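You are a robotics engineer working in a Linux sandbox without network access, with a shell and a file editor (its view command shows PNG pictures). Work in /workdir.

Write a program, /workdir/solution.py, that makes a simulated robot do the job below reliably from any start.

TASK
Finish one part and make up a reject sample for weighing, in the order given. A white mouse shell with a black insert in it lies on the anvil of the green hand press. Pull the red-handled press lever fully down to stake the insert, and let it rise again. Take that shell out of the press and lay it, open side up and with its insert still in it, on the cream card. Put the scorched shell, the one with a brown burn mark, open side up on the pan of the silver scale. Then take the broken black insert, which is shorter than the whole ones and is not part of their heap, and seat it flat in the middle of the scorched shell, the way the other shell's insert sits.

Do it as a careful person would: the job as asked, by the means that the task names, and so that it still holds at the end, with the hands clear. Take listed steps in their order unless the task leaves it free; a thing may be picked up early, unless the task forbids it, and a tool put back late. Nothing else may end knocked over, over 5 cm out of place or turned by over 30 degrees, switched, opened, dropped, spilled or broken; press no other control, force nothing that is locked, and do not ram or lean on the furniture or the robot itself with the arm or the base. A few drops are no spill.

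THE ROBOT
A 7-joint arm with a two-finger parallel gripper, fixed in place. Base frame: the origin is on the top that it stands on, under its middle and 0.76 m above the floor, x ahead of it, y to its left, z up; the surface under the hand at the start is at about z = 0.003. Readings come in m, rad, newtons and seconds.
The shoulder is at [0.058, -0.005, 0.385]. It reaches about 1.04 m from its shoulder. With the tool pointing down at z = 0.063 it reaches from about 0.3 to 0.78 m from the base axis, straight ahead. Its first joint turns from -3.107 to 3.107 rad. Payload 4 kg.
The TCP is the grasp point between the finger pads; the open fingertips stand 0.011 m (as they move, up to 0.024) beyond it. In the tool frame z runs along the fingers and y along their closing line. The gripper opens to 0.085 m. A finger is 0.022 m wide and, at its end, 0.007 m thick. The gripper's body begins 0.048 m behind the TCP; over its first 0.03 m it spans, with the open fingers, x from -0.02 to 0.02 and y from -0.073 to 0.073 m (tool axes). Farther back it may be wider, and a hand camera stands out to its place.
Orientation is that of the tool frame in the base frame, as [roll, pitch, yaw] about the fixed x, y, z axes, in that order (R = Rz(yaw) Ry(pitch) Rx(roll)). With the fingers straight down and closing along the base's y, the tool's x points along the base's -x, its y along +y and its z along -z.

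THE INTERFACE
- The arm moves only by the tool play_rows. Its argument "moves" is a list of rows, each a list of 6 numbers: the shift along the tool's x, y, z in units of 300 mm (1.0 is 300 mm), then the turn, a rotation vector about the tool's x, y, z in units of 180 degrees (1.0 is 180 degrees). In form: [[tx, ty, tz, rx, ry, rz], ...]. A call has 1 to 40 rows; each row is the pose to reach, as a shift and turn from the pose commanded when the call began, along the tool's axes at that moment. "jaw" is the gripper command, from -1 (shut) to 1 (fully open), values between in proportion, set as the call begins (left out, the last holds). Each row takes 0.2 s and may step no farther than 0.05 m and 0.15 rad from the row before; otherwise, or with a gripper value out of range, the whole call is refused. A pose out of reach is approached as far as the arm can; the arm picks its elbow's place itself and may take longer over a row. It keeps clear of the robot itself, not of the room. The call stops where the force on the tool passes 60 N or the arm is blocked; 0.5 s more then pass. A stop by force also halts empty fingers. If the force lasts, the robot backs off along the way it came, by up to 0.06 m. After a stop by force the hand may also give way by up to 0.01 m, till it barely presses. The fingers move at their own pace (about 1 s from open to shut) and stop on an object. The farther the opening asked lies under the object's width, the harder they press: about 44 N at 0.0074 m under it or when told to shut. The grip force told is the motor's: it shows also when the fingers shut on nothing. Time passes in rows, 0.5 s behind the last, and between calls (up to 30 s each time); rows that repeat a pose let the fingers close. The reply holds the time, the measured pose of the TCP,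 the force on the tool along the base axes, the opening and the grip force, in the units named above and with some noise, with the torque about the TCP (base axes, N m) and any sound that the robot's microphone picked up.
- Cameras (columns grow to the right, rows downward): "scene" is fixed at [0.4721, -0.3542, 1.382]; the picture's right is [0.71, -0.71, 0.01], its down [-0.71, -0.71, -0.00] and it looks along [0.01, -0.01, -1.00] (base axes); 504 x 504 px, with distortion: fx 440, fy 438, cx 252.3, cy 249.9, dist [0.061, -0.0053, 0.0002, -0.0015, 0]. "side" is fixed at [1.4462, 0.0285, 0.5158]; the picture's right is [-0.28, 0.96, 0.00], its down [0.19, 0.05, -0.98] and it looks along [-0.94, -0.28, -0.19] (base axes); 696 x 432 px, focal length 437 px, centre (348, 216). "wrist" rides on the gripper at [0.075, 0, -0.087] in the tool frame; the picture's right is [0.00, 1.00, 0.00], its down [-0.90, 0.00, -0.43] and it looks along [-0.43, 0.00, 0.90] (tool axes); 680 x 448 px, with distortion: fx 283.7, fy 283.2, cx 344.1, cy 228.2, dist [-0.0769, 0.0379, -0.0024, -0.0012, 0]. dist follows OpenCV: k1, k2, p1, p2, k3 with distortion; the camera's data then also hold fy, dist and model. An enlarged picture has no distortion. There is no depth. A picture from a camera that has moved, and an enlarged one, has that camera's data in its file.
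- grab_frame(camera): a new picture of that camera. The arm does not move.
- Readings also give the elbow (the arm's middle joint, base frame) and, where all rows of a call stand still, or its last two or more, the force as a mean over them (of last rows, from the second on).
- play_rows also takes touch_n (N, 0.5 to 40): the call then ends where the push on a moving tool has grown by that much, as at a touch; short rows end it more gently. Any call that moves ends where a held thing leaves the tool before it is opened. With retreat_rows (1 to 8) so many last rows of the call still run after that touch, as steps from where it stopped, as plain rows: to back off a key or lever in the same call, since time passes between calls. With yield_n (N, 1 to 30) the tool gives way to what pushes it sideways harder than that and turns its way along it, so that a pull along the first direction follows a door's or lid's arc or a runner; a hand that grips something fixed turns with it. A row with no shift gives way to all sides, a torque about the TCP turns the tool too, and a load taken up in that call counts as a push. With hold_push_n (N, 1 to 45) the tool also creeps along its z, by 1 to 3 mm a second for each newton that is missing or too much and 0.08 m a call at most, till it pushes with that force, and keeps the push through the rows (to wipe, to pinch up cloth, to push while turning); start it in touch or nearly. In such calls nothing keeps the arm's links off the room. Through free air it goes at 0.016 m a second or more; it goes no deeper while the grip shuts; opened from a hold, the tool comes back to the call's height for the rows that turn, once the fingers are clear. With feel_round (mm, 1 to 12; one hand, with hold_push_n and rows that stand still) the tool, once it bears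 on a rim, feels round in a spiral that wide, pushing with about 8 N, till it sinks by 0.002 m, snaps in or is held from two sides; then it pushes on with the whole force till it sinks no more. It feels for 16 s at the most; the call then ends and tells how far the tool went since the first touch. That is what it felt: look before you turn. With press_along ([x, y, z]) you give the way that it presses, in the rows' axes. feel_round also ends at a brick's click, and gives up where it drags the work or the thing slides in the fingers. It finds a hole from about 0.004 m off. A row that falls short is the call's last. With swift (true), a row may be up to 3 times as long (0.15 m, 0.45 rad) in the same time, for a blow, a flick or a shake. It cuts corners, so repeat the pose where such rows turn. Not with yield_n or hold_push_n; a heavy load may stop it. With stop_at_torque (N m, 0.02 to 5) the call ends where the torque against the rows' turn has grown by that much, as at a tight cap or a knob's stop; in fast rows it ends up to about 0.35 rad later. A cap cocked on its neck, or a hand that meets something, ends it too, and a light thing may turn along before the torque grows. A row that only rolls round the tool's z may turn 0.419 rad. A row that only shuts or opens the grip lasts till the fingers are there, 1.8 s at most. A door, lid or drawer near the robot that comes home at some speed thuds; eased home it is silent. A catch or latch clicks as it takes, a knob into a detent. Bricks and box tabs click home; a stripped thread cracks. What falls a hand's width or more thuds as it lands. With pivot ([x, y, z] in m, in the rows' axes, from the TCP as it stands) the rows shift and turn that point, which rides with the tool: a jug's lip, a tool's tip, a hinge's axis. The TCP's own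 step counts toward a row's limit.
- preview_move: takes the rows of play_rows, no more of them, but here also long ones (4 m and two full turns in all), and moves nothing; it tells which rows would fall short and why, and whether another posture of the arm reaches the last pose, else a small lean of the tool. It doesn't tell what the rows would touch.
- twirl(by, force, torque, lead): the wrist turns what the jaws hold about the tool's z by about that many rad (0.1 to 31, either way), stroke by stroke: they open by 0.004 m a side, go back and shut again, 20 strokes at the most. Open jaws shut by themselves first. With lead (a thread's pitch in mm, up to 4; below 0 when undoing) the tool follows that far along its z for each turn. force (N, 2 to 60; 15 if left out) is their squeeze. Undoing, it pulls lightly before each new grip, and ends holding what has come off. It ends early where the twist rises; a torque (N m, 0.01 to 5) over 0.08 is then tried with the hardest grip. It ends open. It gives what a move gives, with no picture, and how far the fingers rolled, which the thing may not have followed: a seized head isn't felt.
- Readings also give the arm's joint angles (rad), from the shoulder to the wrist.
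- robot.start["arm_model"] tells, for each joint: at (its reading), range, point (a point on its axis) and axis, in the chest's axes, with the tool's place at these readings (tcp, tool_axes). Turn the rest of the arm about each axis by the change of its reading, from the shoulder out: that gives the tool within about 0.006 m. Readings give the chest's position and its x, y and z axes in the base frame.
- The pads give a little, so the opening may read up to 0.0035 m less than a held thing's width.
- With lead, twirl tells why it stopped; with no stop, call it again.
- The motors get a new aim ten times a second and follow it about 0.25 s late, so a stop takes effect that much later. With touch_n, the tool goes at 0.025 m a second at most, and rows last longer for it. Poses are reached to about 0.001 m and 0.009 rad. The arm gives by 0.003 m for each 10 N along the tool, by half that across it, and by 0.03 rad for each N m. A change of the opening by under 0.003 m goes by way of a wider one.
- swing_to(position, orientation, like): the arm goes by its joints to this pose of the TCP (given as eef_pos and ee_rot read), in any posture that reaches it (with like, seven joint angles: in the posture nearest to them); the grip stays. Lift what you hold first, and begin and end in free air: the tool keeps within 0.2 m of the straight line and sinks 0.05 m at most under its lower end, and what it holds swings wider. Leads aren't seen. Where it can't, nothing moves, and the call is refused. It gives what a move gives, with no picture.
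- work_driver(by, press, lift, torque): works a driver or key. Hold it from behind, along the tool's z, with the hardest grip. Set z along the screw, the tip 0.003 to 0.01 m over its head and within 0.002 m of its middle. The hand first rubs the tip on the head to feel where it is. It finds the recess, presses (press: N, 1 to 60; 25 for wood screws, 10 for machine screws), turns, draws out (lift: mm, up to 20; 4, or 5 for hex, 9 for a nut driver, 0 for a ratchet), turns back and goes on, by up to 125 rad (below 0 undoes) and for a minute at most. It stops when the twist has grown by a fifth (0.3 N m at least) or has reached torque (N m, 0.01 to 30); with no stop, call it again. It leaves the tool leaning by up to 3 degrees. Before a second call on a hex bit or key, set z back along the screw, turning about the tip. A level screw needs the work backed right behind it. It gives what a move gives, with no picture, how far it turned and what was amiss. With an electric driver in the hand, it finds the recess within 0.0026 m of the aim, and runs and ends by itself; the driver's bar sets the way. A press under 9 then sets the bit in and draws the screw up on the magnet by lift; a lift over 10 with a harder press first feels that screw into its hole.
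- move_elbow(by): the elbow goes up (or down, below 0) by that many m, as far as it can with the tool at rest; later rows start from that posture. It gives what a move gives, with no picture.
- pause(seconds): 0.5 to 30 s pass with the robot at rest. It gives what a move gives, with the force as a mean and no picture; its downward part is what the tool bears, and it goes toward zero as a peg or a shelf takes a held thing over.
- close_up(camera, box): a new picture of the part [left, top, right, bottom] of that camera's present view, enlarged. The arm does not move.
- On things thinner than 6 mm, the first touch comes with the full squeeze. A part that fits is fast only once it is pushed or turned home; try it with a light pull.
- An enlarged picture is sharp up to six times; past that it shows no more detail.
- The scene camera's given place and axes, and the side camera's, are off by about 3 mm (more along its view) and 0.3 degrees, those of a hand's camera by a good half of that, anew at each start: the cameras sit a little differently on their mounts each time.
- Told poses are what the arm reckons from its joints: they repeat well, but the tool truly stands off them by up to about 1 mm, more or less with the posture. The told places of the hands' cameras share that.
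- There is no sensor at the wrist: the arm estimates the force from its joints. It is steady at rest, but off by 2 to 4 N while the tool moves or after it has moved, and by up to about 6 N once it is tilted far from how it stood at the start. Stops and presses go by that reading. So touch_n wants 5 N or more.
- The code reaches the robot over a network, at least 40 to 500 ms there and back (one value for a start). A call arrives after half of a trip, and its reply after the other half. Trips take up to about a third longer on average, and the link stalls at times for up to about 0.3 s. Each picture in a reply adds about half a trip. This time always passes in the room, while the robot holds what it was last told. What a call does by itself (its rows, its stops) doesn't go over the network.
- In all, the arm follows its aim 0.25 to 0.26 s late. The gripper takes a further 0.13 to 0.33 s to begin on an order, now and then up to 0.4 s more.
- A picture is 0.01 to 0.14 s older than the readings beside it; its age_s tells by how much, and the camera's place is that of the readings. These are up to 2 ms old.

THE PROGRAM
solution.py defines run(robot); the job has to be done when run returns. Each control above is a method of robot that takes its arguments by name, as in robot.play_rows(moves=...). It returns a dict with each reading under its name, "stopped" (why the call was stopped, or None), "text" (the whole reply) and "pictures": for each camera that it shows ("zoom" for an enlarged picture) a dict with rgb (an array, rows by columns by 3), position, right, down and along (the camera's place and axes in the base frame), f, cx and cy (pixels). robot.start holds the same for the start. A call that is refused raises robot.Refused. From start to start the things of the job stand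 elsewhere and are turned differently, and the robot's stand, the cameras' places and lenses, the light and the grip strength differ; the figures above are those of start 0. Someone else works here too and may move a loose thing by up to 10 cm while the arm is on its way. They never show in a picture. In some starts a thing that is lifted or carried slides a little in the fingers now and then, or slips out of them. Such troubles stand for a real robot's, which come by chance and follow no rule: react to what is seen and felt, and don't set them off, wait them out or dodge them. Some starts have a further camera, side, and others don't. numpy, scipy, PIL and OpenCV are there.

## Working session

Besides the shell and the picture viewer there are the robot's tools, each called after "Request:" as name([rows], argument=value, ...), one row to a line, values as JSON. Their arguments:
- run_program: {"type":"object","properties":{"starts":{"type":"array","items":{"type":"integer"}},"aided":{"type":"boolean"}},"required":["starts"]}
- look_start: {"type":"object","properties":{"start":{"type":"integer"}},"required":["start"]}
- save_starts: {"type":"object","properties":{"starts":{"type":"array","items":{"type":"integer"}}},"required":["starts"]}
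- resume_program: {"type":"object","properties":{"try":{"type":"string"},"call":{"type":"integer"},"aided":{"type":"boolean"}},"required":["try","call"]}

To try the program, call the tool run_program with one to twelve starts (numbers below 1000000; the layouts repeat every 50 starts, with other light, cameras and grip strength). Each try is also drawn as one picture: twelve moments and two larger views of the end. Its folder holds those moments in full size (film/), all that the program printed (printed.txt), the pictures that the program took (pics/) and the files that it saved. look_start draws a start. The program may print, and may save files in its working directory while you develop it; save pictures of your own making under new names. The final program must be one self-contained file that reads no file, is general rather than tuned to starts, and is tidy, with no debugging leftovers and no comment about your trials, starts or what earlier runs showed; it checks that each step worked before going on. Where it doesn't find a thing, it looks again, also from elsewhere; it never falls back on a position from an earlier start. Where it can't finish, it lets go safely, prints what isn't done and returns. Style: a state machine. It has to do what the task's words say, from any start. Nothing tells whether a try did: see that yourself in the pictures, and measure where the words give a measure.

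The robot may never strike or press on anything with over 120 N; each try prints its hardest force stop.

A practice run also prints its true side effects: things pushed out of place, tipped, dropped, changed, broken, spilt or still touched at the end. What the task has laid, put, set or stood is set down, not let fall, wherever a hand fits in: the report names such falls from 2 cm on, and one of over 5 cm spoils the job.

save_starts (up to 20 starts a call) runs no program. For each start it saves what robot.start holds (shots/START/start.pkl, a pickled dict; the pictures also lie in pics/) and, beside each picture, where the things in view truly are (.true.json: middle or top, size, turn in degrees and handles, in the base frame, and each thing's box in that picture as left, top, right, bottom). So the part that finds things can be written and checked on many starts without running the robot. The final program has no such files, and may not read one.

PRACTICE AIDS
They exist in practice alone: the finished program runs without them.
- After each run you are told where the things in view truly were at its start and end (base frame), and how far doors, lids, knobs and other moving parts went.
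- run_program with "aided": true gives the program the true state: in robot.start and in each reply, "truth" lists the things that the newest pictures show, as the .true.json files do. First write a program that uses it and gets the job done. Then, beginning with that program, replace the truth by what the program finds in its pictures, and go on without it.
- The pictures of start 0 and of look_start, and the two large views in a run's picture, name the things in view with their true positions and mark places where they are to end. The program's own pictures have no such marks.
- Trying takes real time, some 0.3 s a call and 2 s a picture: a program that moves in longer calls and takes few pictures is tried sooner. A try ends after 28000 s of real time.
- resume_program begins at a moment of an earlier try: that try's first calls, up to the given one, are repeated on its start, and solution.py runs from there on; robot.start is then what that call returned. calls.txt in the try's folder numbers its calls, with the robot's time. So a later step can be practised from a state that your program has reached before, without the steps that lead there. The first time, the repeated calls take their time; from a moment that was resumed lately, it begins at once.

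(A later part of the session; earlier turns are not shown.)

View /tmp/s44.png

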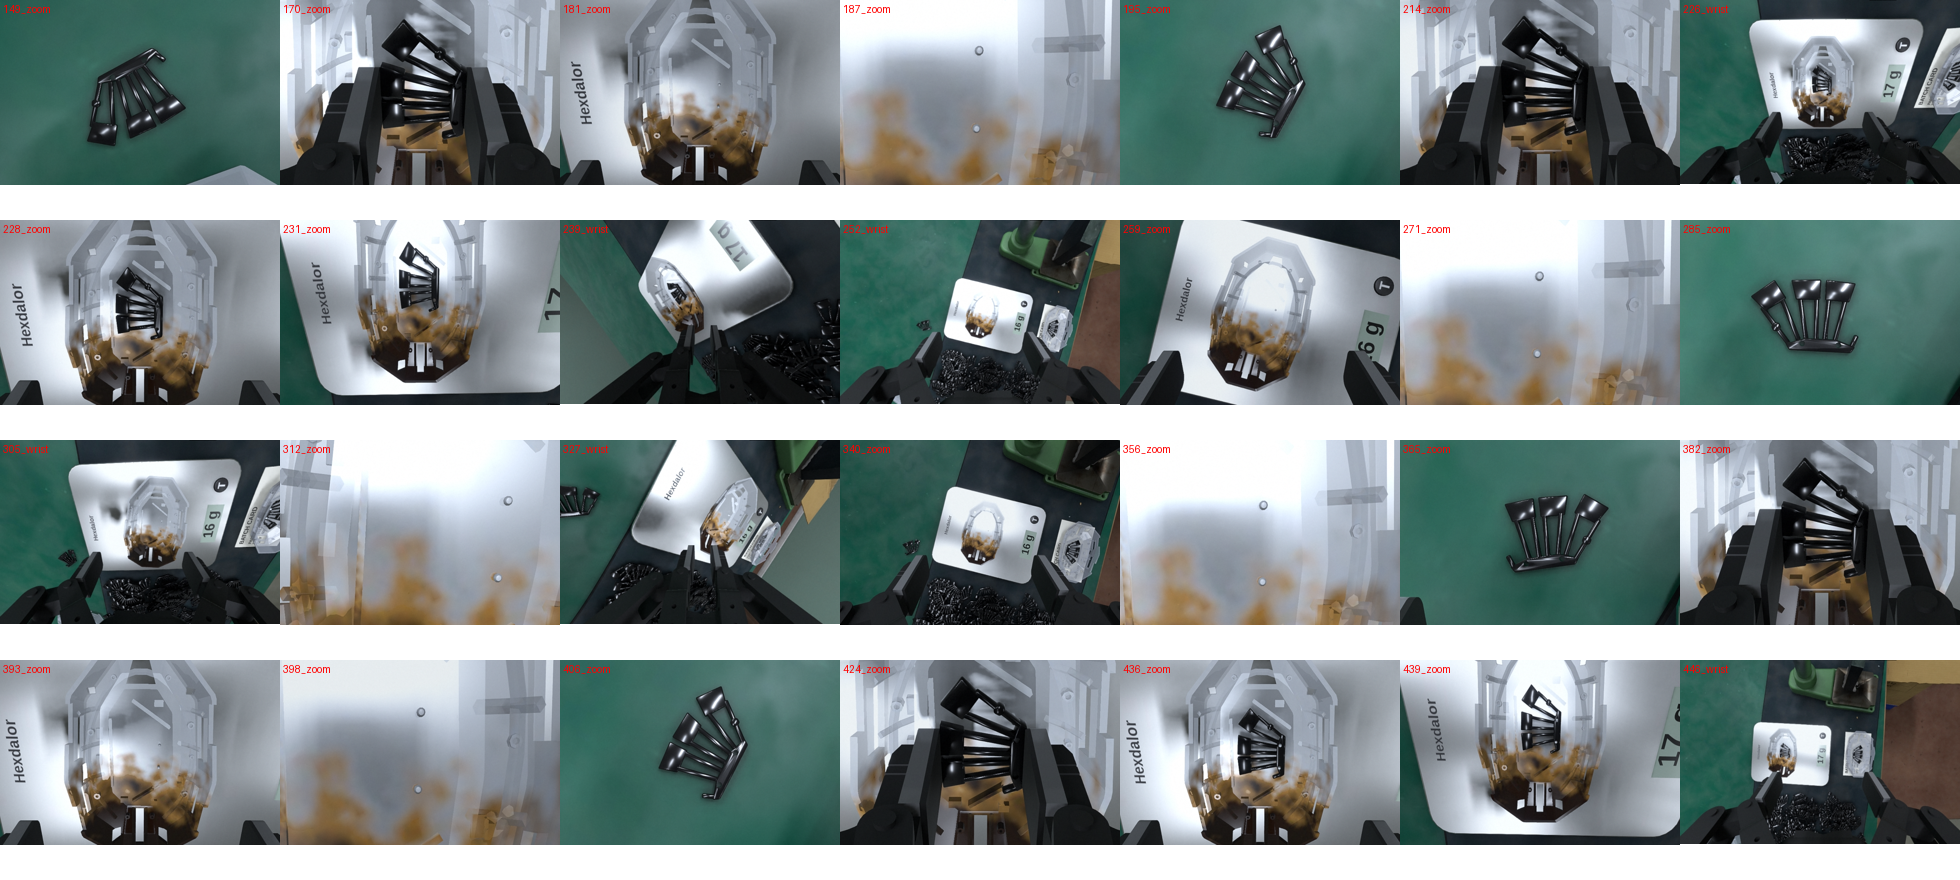

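```bash
cd /workdir && sed -n 1255,1547p solution.py
```

```text
        self.steps_done = 3
        self.views.clear()
        heading = (self.shell @ self.hold_on_insert()).yaw
        stations = [upright_over(self.shell.p + level(heading) * beyond, heading) for beyond in (0.06, 0)]
        _, over = self.arm.prepare([(0, stations)])
        if not self.still_there(THE_SHELL, self.shell):
            return self.check_shell
        aslant = self.eyes.close_up(self.shell.p, 0.11)
        self.arm.go(over)
        above = self.eyes.close_up(self.shell.p, 0.13)
        inside = insert_in(self.shell, above, aslant)
        if inside:
            if inside.shape is BROKEN[PALE] and on_the_pins(inside.pose, self.shell):
                return self.review
            self.outline = inside.pose(inside.shape.points)
            fair = [grip for grip in self.grips_on(self.outline) if grip.cost < 2.5]
            return self.fetch_insert if fair and self.tries[self.fetch_insert] < 2 else self.tip_out
        if black_patch(above, self.shell.raised(0.008), self.in_pale_part, PALE) is not None:
            return self.tip_out
        pins = find_pins(self.eyes.close_up(self.shell(PINS.mean(axis=0)), 0.035), self.shell)
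        if pins is None:
            print('the pins do not show')
            return self.check_shell
        self.shell = pins
        return self.find_insert

    def leaning_insert(self, place):
        """The insert's outline, if it leans against the scale's back near that place."""
        along, back, _ = self.scale.inverse()(place)
        if abs(along) > 0.1 or abs(back - SCALE_BACK) > 0.04:
            return None
        strip = self.scale @ Pose.flat([np.clip(along, -0.05, 0.05), SCALE_BACK + 0.017, -PAN_TOP / 2], 0)
        self.look_down(strip([0, -0.015, 0]), 0.2)

        def on_strip(points):
            return np.all(np.abs(strip.inverse()(points)[..., :2]) < (0.04, 0.015), axis=-1)

        patch = black_patch(self.eyes.close_up(strip.p, 0.12), strip, on_strip, GREEN)
        return None if patch is None else patch * [1, 1, 0] + UP * 0.003

    def find_insert(self):
        """Finds the broken insert, and picks the way to take it by how it lies."""
        last = self.places.get(THE_INSERT.name)
        self.insert = None if last is None else self.measure(THE_INSERT, last)
        if last is not None and not self.insert:
            self.outline = self.leaning_insert(last)
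            if self.outline is not None:
                return self.drag_insert
        self.insert = _, insert, shape = self.insert or self.locate(THE_INSERT)
        self.outline, tool = insert(shape.points), insert @ self.hold_on_insert()
        if shape in OVERTURNED.values():
            if self.in_the_open(insert.p):
                return self.turn_over
        elif self.resting(tool, STRADDLE).p[2] < tool.p[2] + 0.001:
            return self.seat_insert
        beside_scale = self.over_scale(insert.p, 0.035) and not self.over_scale(insert.p)
        return self.drag_insert if beside_scale else self.fetch_insert

    def ground_under(self, points):
        """How high the scale and the scorched shell stand at the points."""
        inner, gap = self.shell.inverse()(points), SHELL.gap(self.shell, points)
        on_pin = np.linalg.norm(inner[..., None, :2] - PINS[:, :2], axis=-1).min(axis=-1) < 0.003
        heights = np.select([on_pin, POCKET.gap(self.shell, points) < -0.001, gap < 0.003],
                            [PINS[0, 2], FLOOR, np.clip(RIM_TOP + 1.5 * gap, LEDGE, RIM_TOP)], 0.0)
        return heights + PAN_TOP * (SCALE.gap(self.scale, points) < 0.002)

    def resting(self, tool, opening):
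        """The tool raised or lowered till its fingers just rest on what is under them."""
        points = tool(finger_points(opening))
        return tool.raised((self.ground_under(points) - points[:, 2]).max())

    def bare(self, points):
        """Which of the points have shown as plain green table."""
        return np.any([(view.read(points, view.blurred(0.003, self.scale.p))[..., GREENNESS] > 0.22)
                       & view.shows(points) for view in self.views], axis=0)

    def in_the_open(self, point):
        return self.bare(point * [1, 1, 0] + disc(0, 0, 0.045)).all()

    def low_way(self, start, goal, winding=0):
        """Poses of the insert from where it lies to over the goal, always as low as what is under it allows."""
        gate = goal.p if self.over_scale(start.p) == self.over_scale(goal.p) else self.scale([0, 0.125, 0])
        swivel = wrap(goal.yaw - start.yaw) + winding
        stops = [Pose.flat(start.p + (gate - start.p) * share, start.yaw + swivel * share)
                 for share in (0.25, 0.5, 0.75, 1)]
        way = [start] + in_steps(start, stops + [goal], 0.008, 0.1)
        feet = np.array([pose.p * [1, 1, 0] + FOOTPRINT for pose in way])
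        scale_gap, shell_gap = SCALE.gap(self.scale, feet), SHELL.gap(self.shell, feet)
        known = self.bare(feet) | (scale_gap < 0.03) | (np.linalg.norm(feet[..., :2] - start.p[:2], axis=2) < 0.04)
        under = np.select([shell_gap < 0.001, scale_gap < 0.001, known], [PAN_TOP + RIM_TOP, PAN_TOP, 0.0], 0.042)
        heights = ndimage.maximum_filter1d(under.max(axis=1), 3) + 0.007
        return [Pose([*pose.p[:2], height], pose.R) for pose, height in zip(way, heights)]

    def grip_insert(self, at, opening, lift):
        """Lowers the fingers on both sides of the insert, as far as its ground lets them, and grips it."""
        arm = self.arm
        arm.go(at.raised(0.045), opening=opening)
        arm.touch(at.raised(-0.008), step=0.005)
        depth = arm.pose.p[2] - at.p[2]
        if depth > 0.012:
            raise Trouble('the fingers met something')
        arm.go(Pose([*at.p[:2], arm.pose.p[2] + lift], at.R))
        arm.grip(SQUEEZED)
        if arm.opening < SQUEEZED + 0.002:
            raise Trouble('the fingers did not get the insert')

    def take_insert(self):
        """Grips the insert across its spine; returns its way to the seat."""
        arm, hold, (_, insert, shape) = self.arm, self.hold_on_insert(), self.insert
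        self.views.append(self.eyes.look('scene'))
        ways = [self.low_way(insert, self.shell, winding) for winding in (0, 2 * np.pi, -2 * np.pi)
                if abs(wrap(self.shell.yaw - insert.yaw) + winding) < 5.9]
        approach = [upright_over(insert.p, (insert @ hold).yaw), insert @ hold]
        choices = [(0.01 * len(way), approach + [pose @ hold for pose in way[::3]]) for way in ways]
        chosen = arm.prepare(choices)
        share, insert, _ = measured([self.eyes.close_up(insert.p, 0.07)], shape, insert)
        if share < 0.6:
            raise Trouble('the insert has moved')
        self.grip_insert(insert @ hold, STRADDLE, 0.0015)
        self.take_on(THE_INSERT, insert)
        return next(way for way, (_, poses) in zip(ways, choices) if poses is chosen)

    def seen_in_hand(self):
        """The insert's pose between the fingers, or None if it sits far from how it was gripped."""
        expected = self.arm.pose @ self.load.hold.inverse()
        view = self.eyes.close_up(expected.p, 0.06)
        likeness, pose = spot(view, BROKEN[PALE], expected, 0.007, deg(np.arange(-12, 13, 4)))[0]
        seen = measured([view], BROKEN[PALE], pose).pose
        slide = np.linalg.norm(seen(PINS) - expected(PINS), axis=1).max()
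        return seen if likeness > 0.45 and slide < 0.0012 + 0.0004 * self.tries[self.lay_aside] else None

    def seat_insert(self):
        """Carries the insert to the shell and lowers it over the pins; lays it aside if it has slid in the fingers."""
        arm, seat = self.arm, self.shell.raised(FLOOR)
        way = self.take_insert()
        if abs(arm.opening - INSERT_WIDTH) > 0.002:
            return self.lay_aside
        hold = Pose(UP * self.load.hold.p[2], self.hold_on_insert().R)
        near = 1 + next(k for k, pose in enumerate(way) if apart(pose.p, seat.p) < 0.075)
        arm.go(*[pose @ hold for pose in way[:near]])
        if near > 1 and not self.still_there(THE_SHELL, self.shell):
            return self.lay_aside
        arm.go(*[pose @ hold for pose in way[near - 1:]])
        if arm.touch(seat.raised(0.012) @ hold, step=0.005):
            return self.lay_aside
        seen = self.seen_in_hand()
        if seen is None:
            return self.lay_aside
        self.take_on(THE_INSERT, seen)
        for probe in PROBES:
            target = seat @ Pose.flat(probe, 0) @ self.load.hold
            arm.come_down_on(target.raised(0.0072))
            arm.touch(target.raised(-0.002), step=0.0016)
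            if arm.pose.p[2] - target.p[2] < 0.0036:
                self.let_go(arm.opening + 0.005)
                arm.go(arm.aim.raised(0.045), step=0.01)
                arm.grip(FULL_OPENING)
                return self.check_insert
        return self.lay_aside

    def grip_on(self, outline, tool):
        """The grip that the fingers get when they come down near that pose, or None."""
        opening = 0.0
        for _ in range(3):
            ends = span(tool, STRADDLE, outline, 0.001)
            if abs(ends.mean()) < 0.001 and abs(np.ptp(ends) + 0.005 - opening) < 0.002:
                tool = max((self.resting(tool, opening - less) for less in (0, 0.006)), key=lambda pose: pose.p[2])
                width = np.ptp(span(tool, opening, outline))
                cost = (150 * (looseness(tool, opening, outline) + np.ptp(ends) - width) + 0.6 * abs(tool.R[2, 0])
                        + 200 * (np.ptp(outline @ tool.R[:, 1]) - width))
                return Grip(cost, tool, opening, width) if width > 0.0245 else None
            opening = np.ptp(ends) + 0.005
            if not 0.025 < opening < 0.06:
                return None
            tool = self.resting(tool.shifted(tool.R[:, 1] * ends.mean()), opening)
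        return None

    def grips_on(self, outline):
        """Distinct grips on the outline, upright or slanting, the best first."""
        under = np.append(outline.mean(axis=0)[:2], outline[:, 2].min() - 0.003)
        tools = [slanting(under + level(heading) * aside, heading, deg(pitch))
                 for heading in ALL_ROUND[:24] for aside in np.linspace(-0.02, 0.02, 17) for pitch in (90, 60, 120)]
        grips, distinct = filter(None, (self.grip_on(outline, tool) for tool in tools)), []
        for grip in sorted(grips, key=operator.attrgetter('cost')):
            if all(angle_between(grip.tool, other.tool) > 0.3 for other in distinct):
                distinct.append(grip)
        return distinct

    def fetch_insert(self):
        """Takes the insert out of a tight place, by whatever grip fits there."""
        grips = self.grips_on(self.outline)
        tools = [(grip.cost + self.times_tried(grip.tool) + 0.2 * (tool.R[2, 0] < -0.1), tool, grip)
                 for grip in grips[:6] for tool in (grip.tool, grip.tool @ HALF_TURN)]
        away = self.scale.R[:, 1] * 0.05 + UP * 0.03
        choices = [(5 * cost, [tool.raised(0.08), tool, tool.shifted(away)]) for cost, tool, _ in tools]
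        _, at, _ = self.arm.prepare(choices)
        grip = next(grip for _, tool, grip in tools if tool is at)
        self.grips.append(grip.tool)
        self.grip_insert(at, grip.opening, 0)
        middle = self.outline.mean(axis=0)
        self.take_on(THE_INSERT, Pose.flat([*middle[:2], at(finger_points(grip.opening))[:, 2].min()], 0))
        if middle[2] < PAN_TOP + LEDGE and POCKET.gap(self.shell, middle) > 0.008:
            # The shell's wall juts out: the insert has to come out from under it before it can rise.
            self.arm.go(self.arm.aim.shifted(SHELL.outward(self.shell, middle) * 0.02 + UP * 0.001), step=0.008)
        return self.lay_aside

    def drag_insert(self):
        """Grips the insert close along the scale's side, and draws it away over the table."""
        arm, middle = self.arm, self.outline.mean(axis=0) * [1, 1, 0]
        outward, gaps = SCALE.outward(self.scale, middle), SCALE.gap(self.scale, self.outline)
        middle += outward * (max(0.0045, gaps.min()) + HALF_FINGER - SCALE.gap(self.scale, middle))
        tool = slanting(middle, bearing(outward), np.pi / 2)
        ends = span(tool, STRADDLE, self.outline, 0.003)
        tool, opening = tool.shifted(tool.R[:, 1] * ends.mean()), np.ptp(ends) + 0.012
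        choices = [(0, [at.raised(0.08), at, at.shifted(outward * 0.06)]) for at in (tool, tool @ HALF_TURN)]
        _, at, _ = arm.prepare(choices)
        self.grip_insert(at, opening, 0.0015)
        self.take_on(THE_INSERT, Pose.flat(middle, 0))
        arm.go(arm.aim.shifted(outward * 0.06 + UP * 0.001), step=0.01)
        self.let_go(arm.opening + 0.008)
        arm.go(arm.aim.raised(0.06), step=0.015)
        arm.grip(FULL_OPENING)
        return self.check_insert

    def open_place(self, along, back):
        """A free place on the table, near that point of the scale's frame."""
        steps = (0, 0), (0.08, 0), (-0.08, 0), (0, 0.075)
        return max(self.scale([(along + x, back + y, -PAN_TOP) for x, y in steps]), key=self.in_the_open)

    def tip_out(self):
        """Tips the insert out of the shell, low over the open table, and puts the shell back."""
        self.look_down(self.scale([-0.06, 0.18, 0]), 0.3)
        shell, goal, choices = self.shell, self.open_place(-0.09, 0.19), []
        home = Pose.flat(self.scale.p, shell.yaw)
        for hold, swivel in itertools.product(END_PINCHES, deg(np.arange(-120, 121, 60))):
            end = -np.sign(hold.p[0])
            lip, facing = Pose.flat(LIP * [end, 1, 1], 0), turn(UP * (shell.yaw + swivel))
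            tipped = [Pose(goal + UP * height, facing @ turn([0, end * deg(angle), 0])) @ lip.inverse()
                      for angle, height in TIPPING]
            way = [shell, shell.raised(0.011), *tipped, home.raised(0.011), home.raised(0.008), home]
            choices.append((0.2 * abs(swivel), [pose @ hold for pose in way]))
        self.places[THE_INSERT.name] = goal
        self.carry_shell(THE_SHELL, shell, choices)
        return self.check_shell

    def lay_aside(self):
        """Lays the held insert on the open table behind the scale."""
        arm, hold = self.arm, self.load.hold
        start = arm.aim @ hold.inverse()
        goal = Pose.flat(self.open_place(0, 0.165), start.yaw)
        arm.go(*[pose @ hold for pose in self.low_way(start, goal)])
        arm.touch(goal.raised(-0.01) @ hold)
        self.let_go(arm.opening + 0.008)
        arm.go(arm.aim.raised(0.06), step=0.015)
        arm.grip(FULL_OPENING)
        return self.check_insert

    def turn_over(self):
        """Grips the overturned insert at a slant, stands it on its end leaning over, and lets it lie down."""
        arm, (_, insert, shape) = self.arm, self.insert
        self.views.append(self.eyes.look('scene'))
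        choices = []
        for end, swerve in itertools.product((0, np.pi), ALL_ROUND[::4]):
            heading, last_heading = insert.yaw + end, insert.yaw + end + wrap(swerve)
            at = slanting(insert.p, heading, deg(128))
            down = Pose.pointing(insert.p + UP * 0.062, last_heading, deg(24))
            upright = Pose.pointing(down.p, last_heading, np.pi / 2)
            clutter = np.mean(~self.bare(Pose.flat(insert.p, last_heading)(UNDER_LOW_HAND)))
            way = [at.raised(0.06), at, at.raised(0.02), upright, down]
            choices.append((0.3 * abs(wrap(swerve)) + 3 * clutter, way))
        _, at, *way = arm.prepare(choices)
        if spot(self.eyes.look(), shape, insert, 0.004, [0])[0][0] < 0.4:
            raise Trouble('the insert has moved')
        self.grip_insert(at, STRADDLE, 0.0008)
        self.take_on(THE_INSERT, insert)
        arm.go(*way, step=0.02)
        arm.touch(way[-1].raised(-0.06), step=0.004)
        self.let_go(0.05)
        arm.go(arm.aim.raised(0.1), step=0.02)
        arm.grip(FULL_OPENING)
        return self.check_insert

    def review(self):
        """A last look at the card and the scale, from clear above them."""
        self.steps_done = 4
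        self.look_down((self.card.p + self.scale.p) / 2, 0.33)
        in_place = (self.card_shows(self.views[-1]) and self.still_there(THE_PART, self.part)
                    and self.still_there(THE_SHELL, self.shell))
        return None if in_place else self.check_part


def run(robot):
    Job(robot).run()
```

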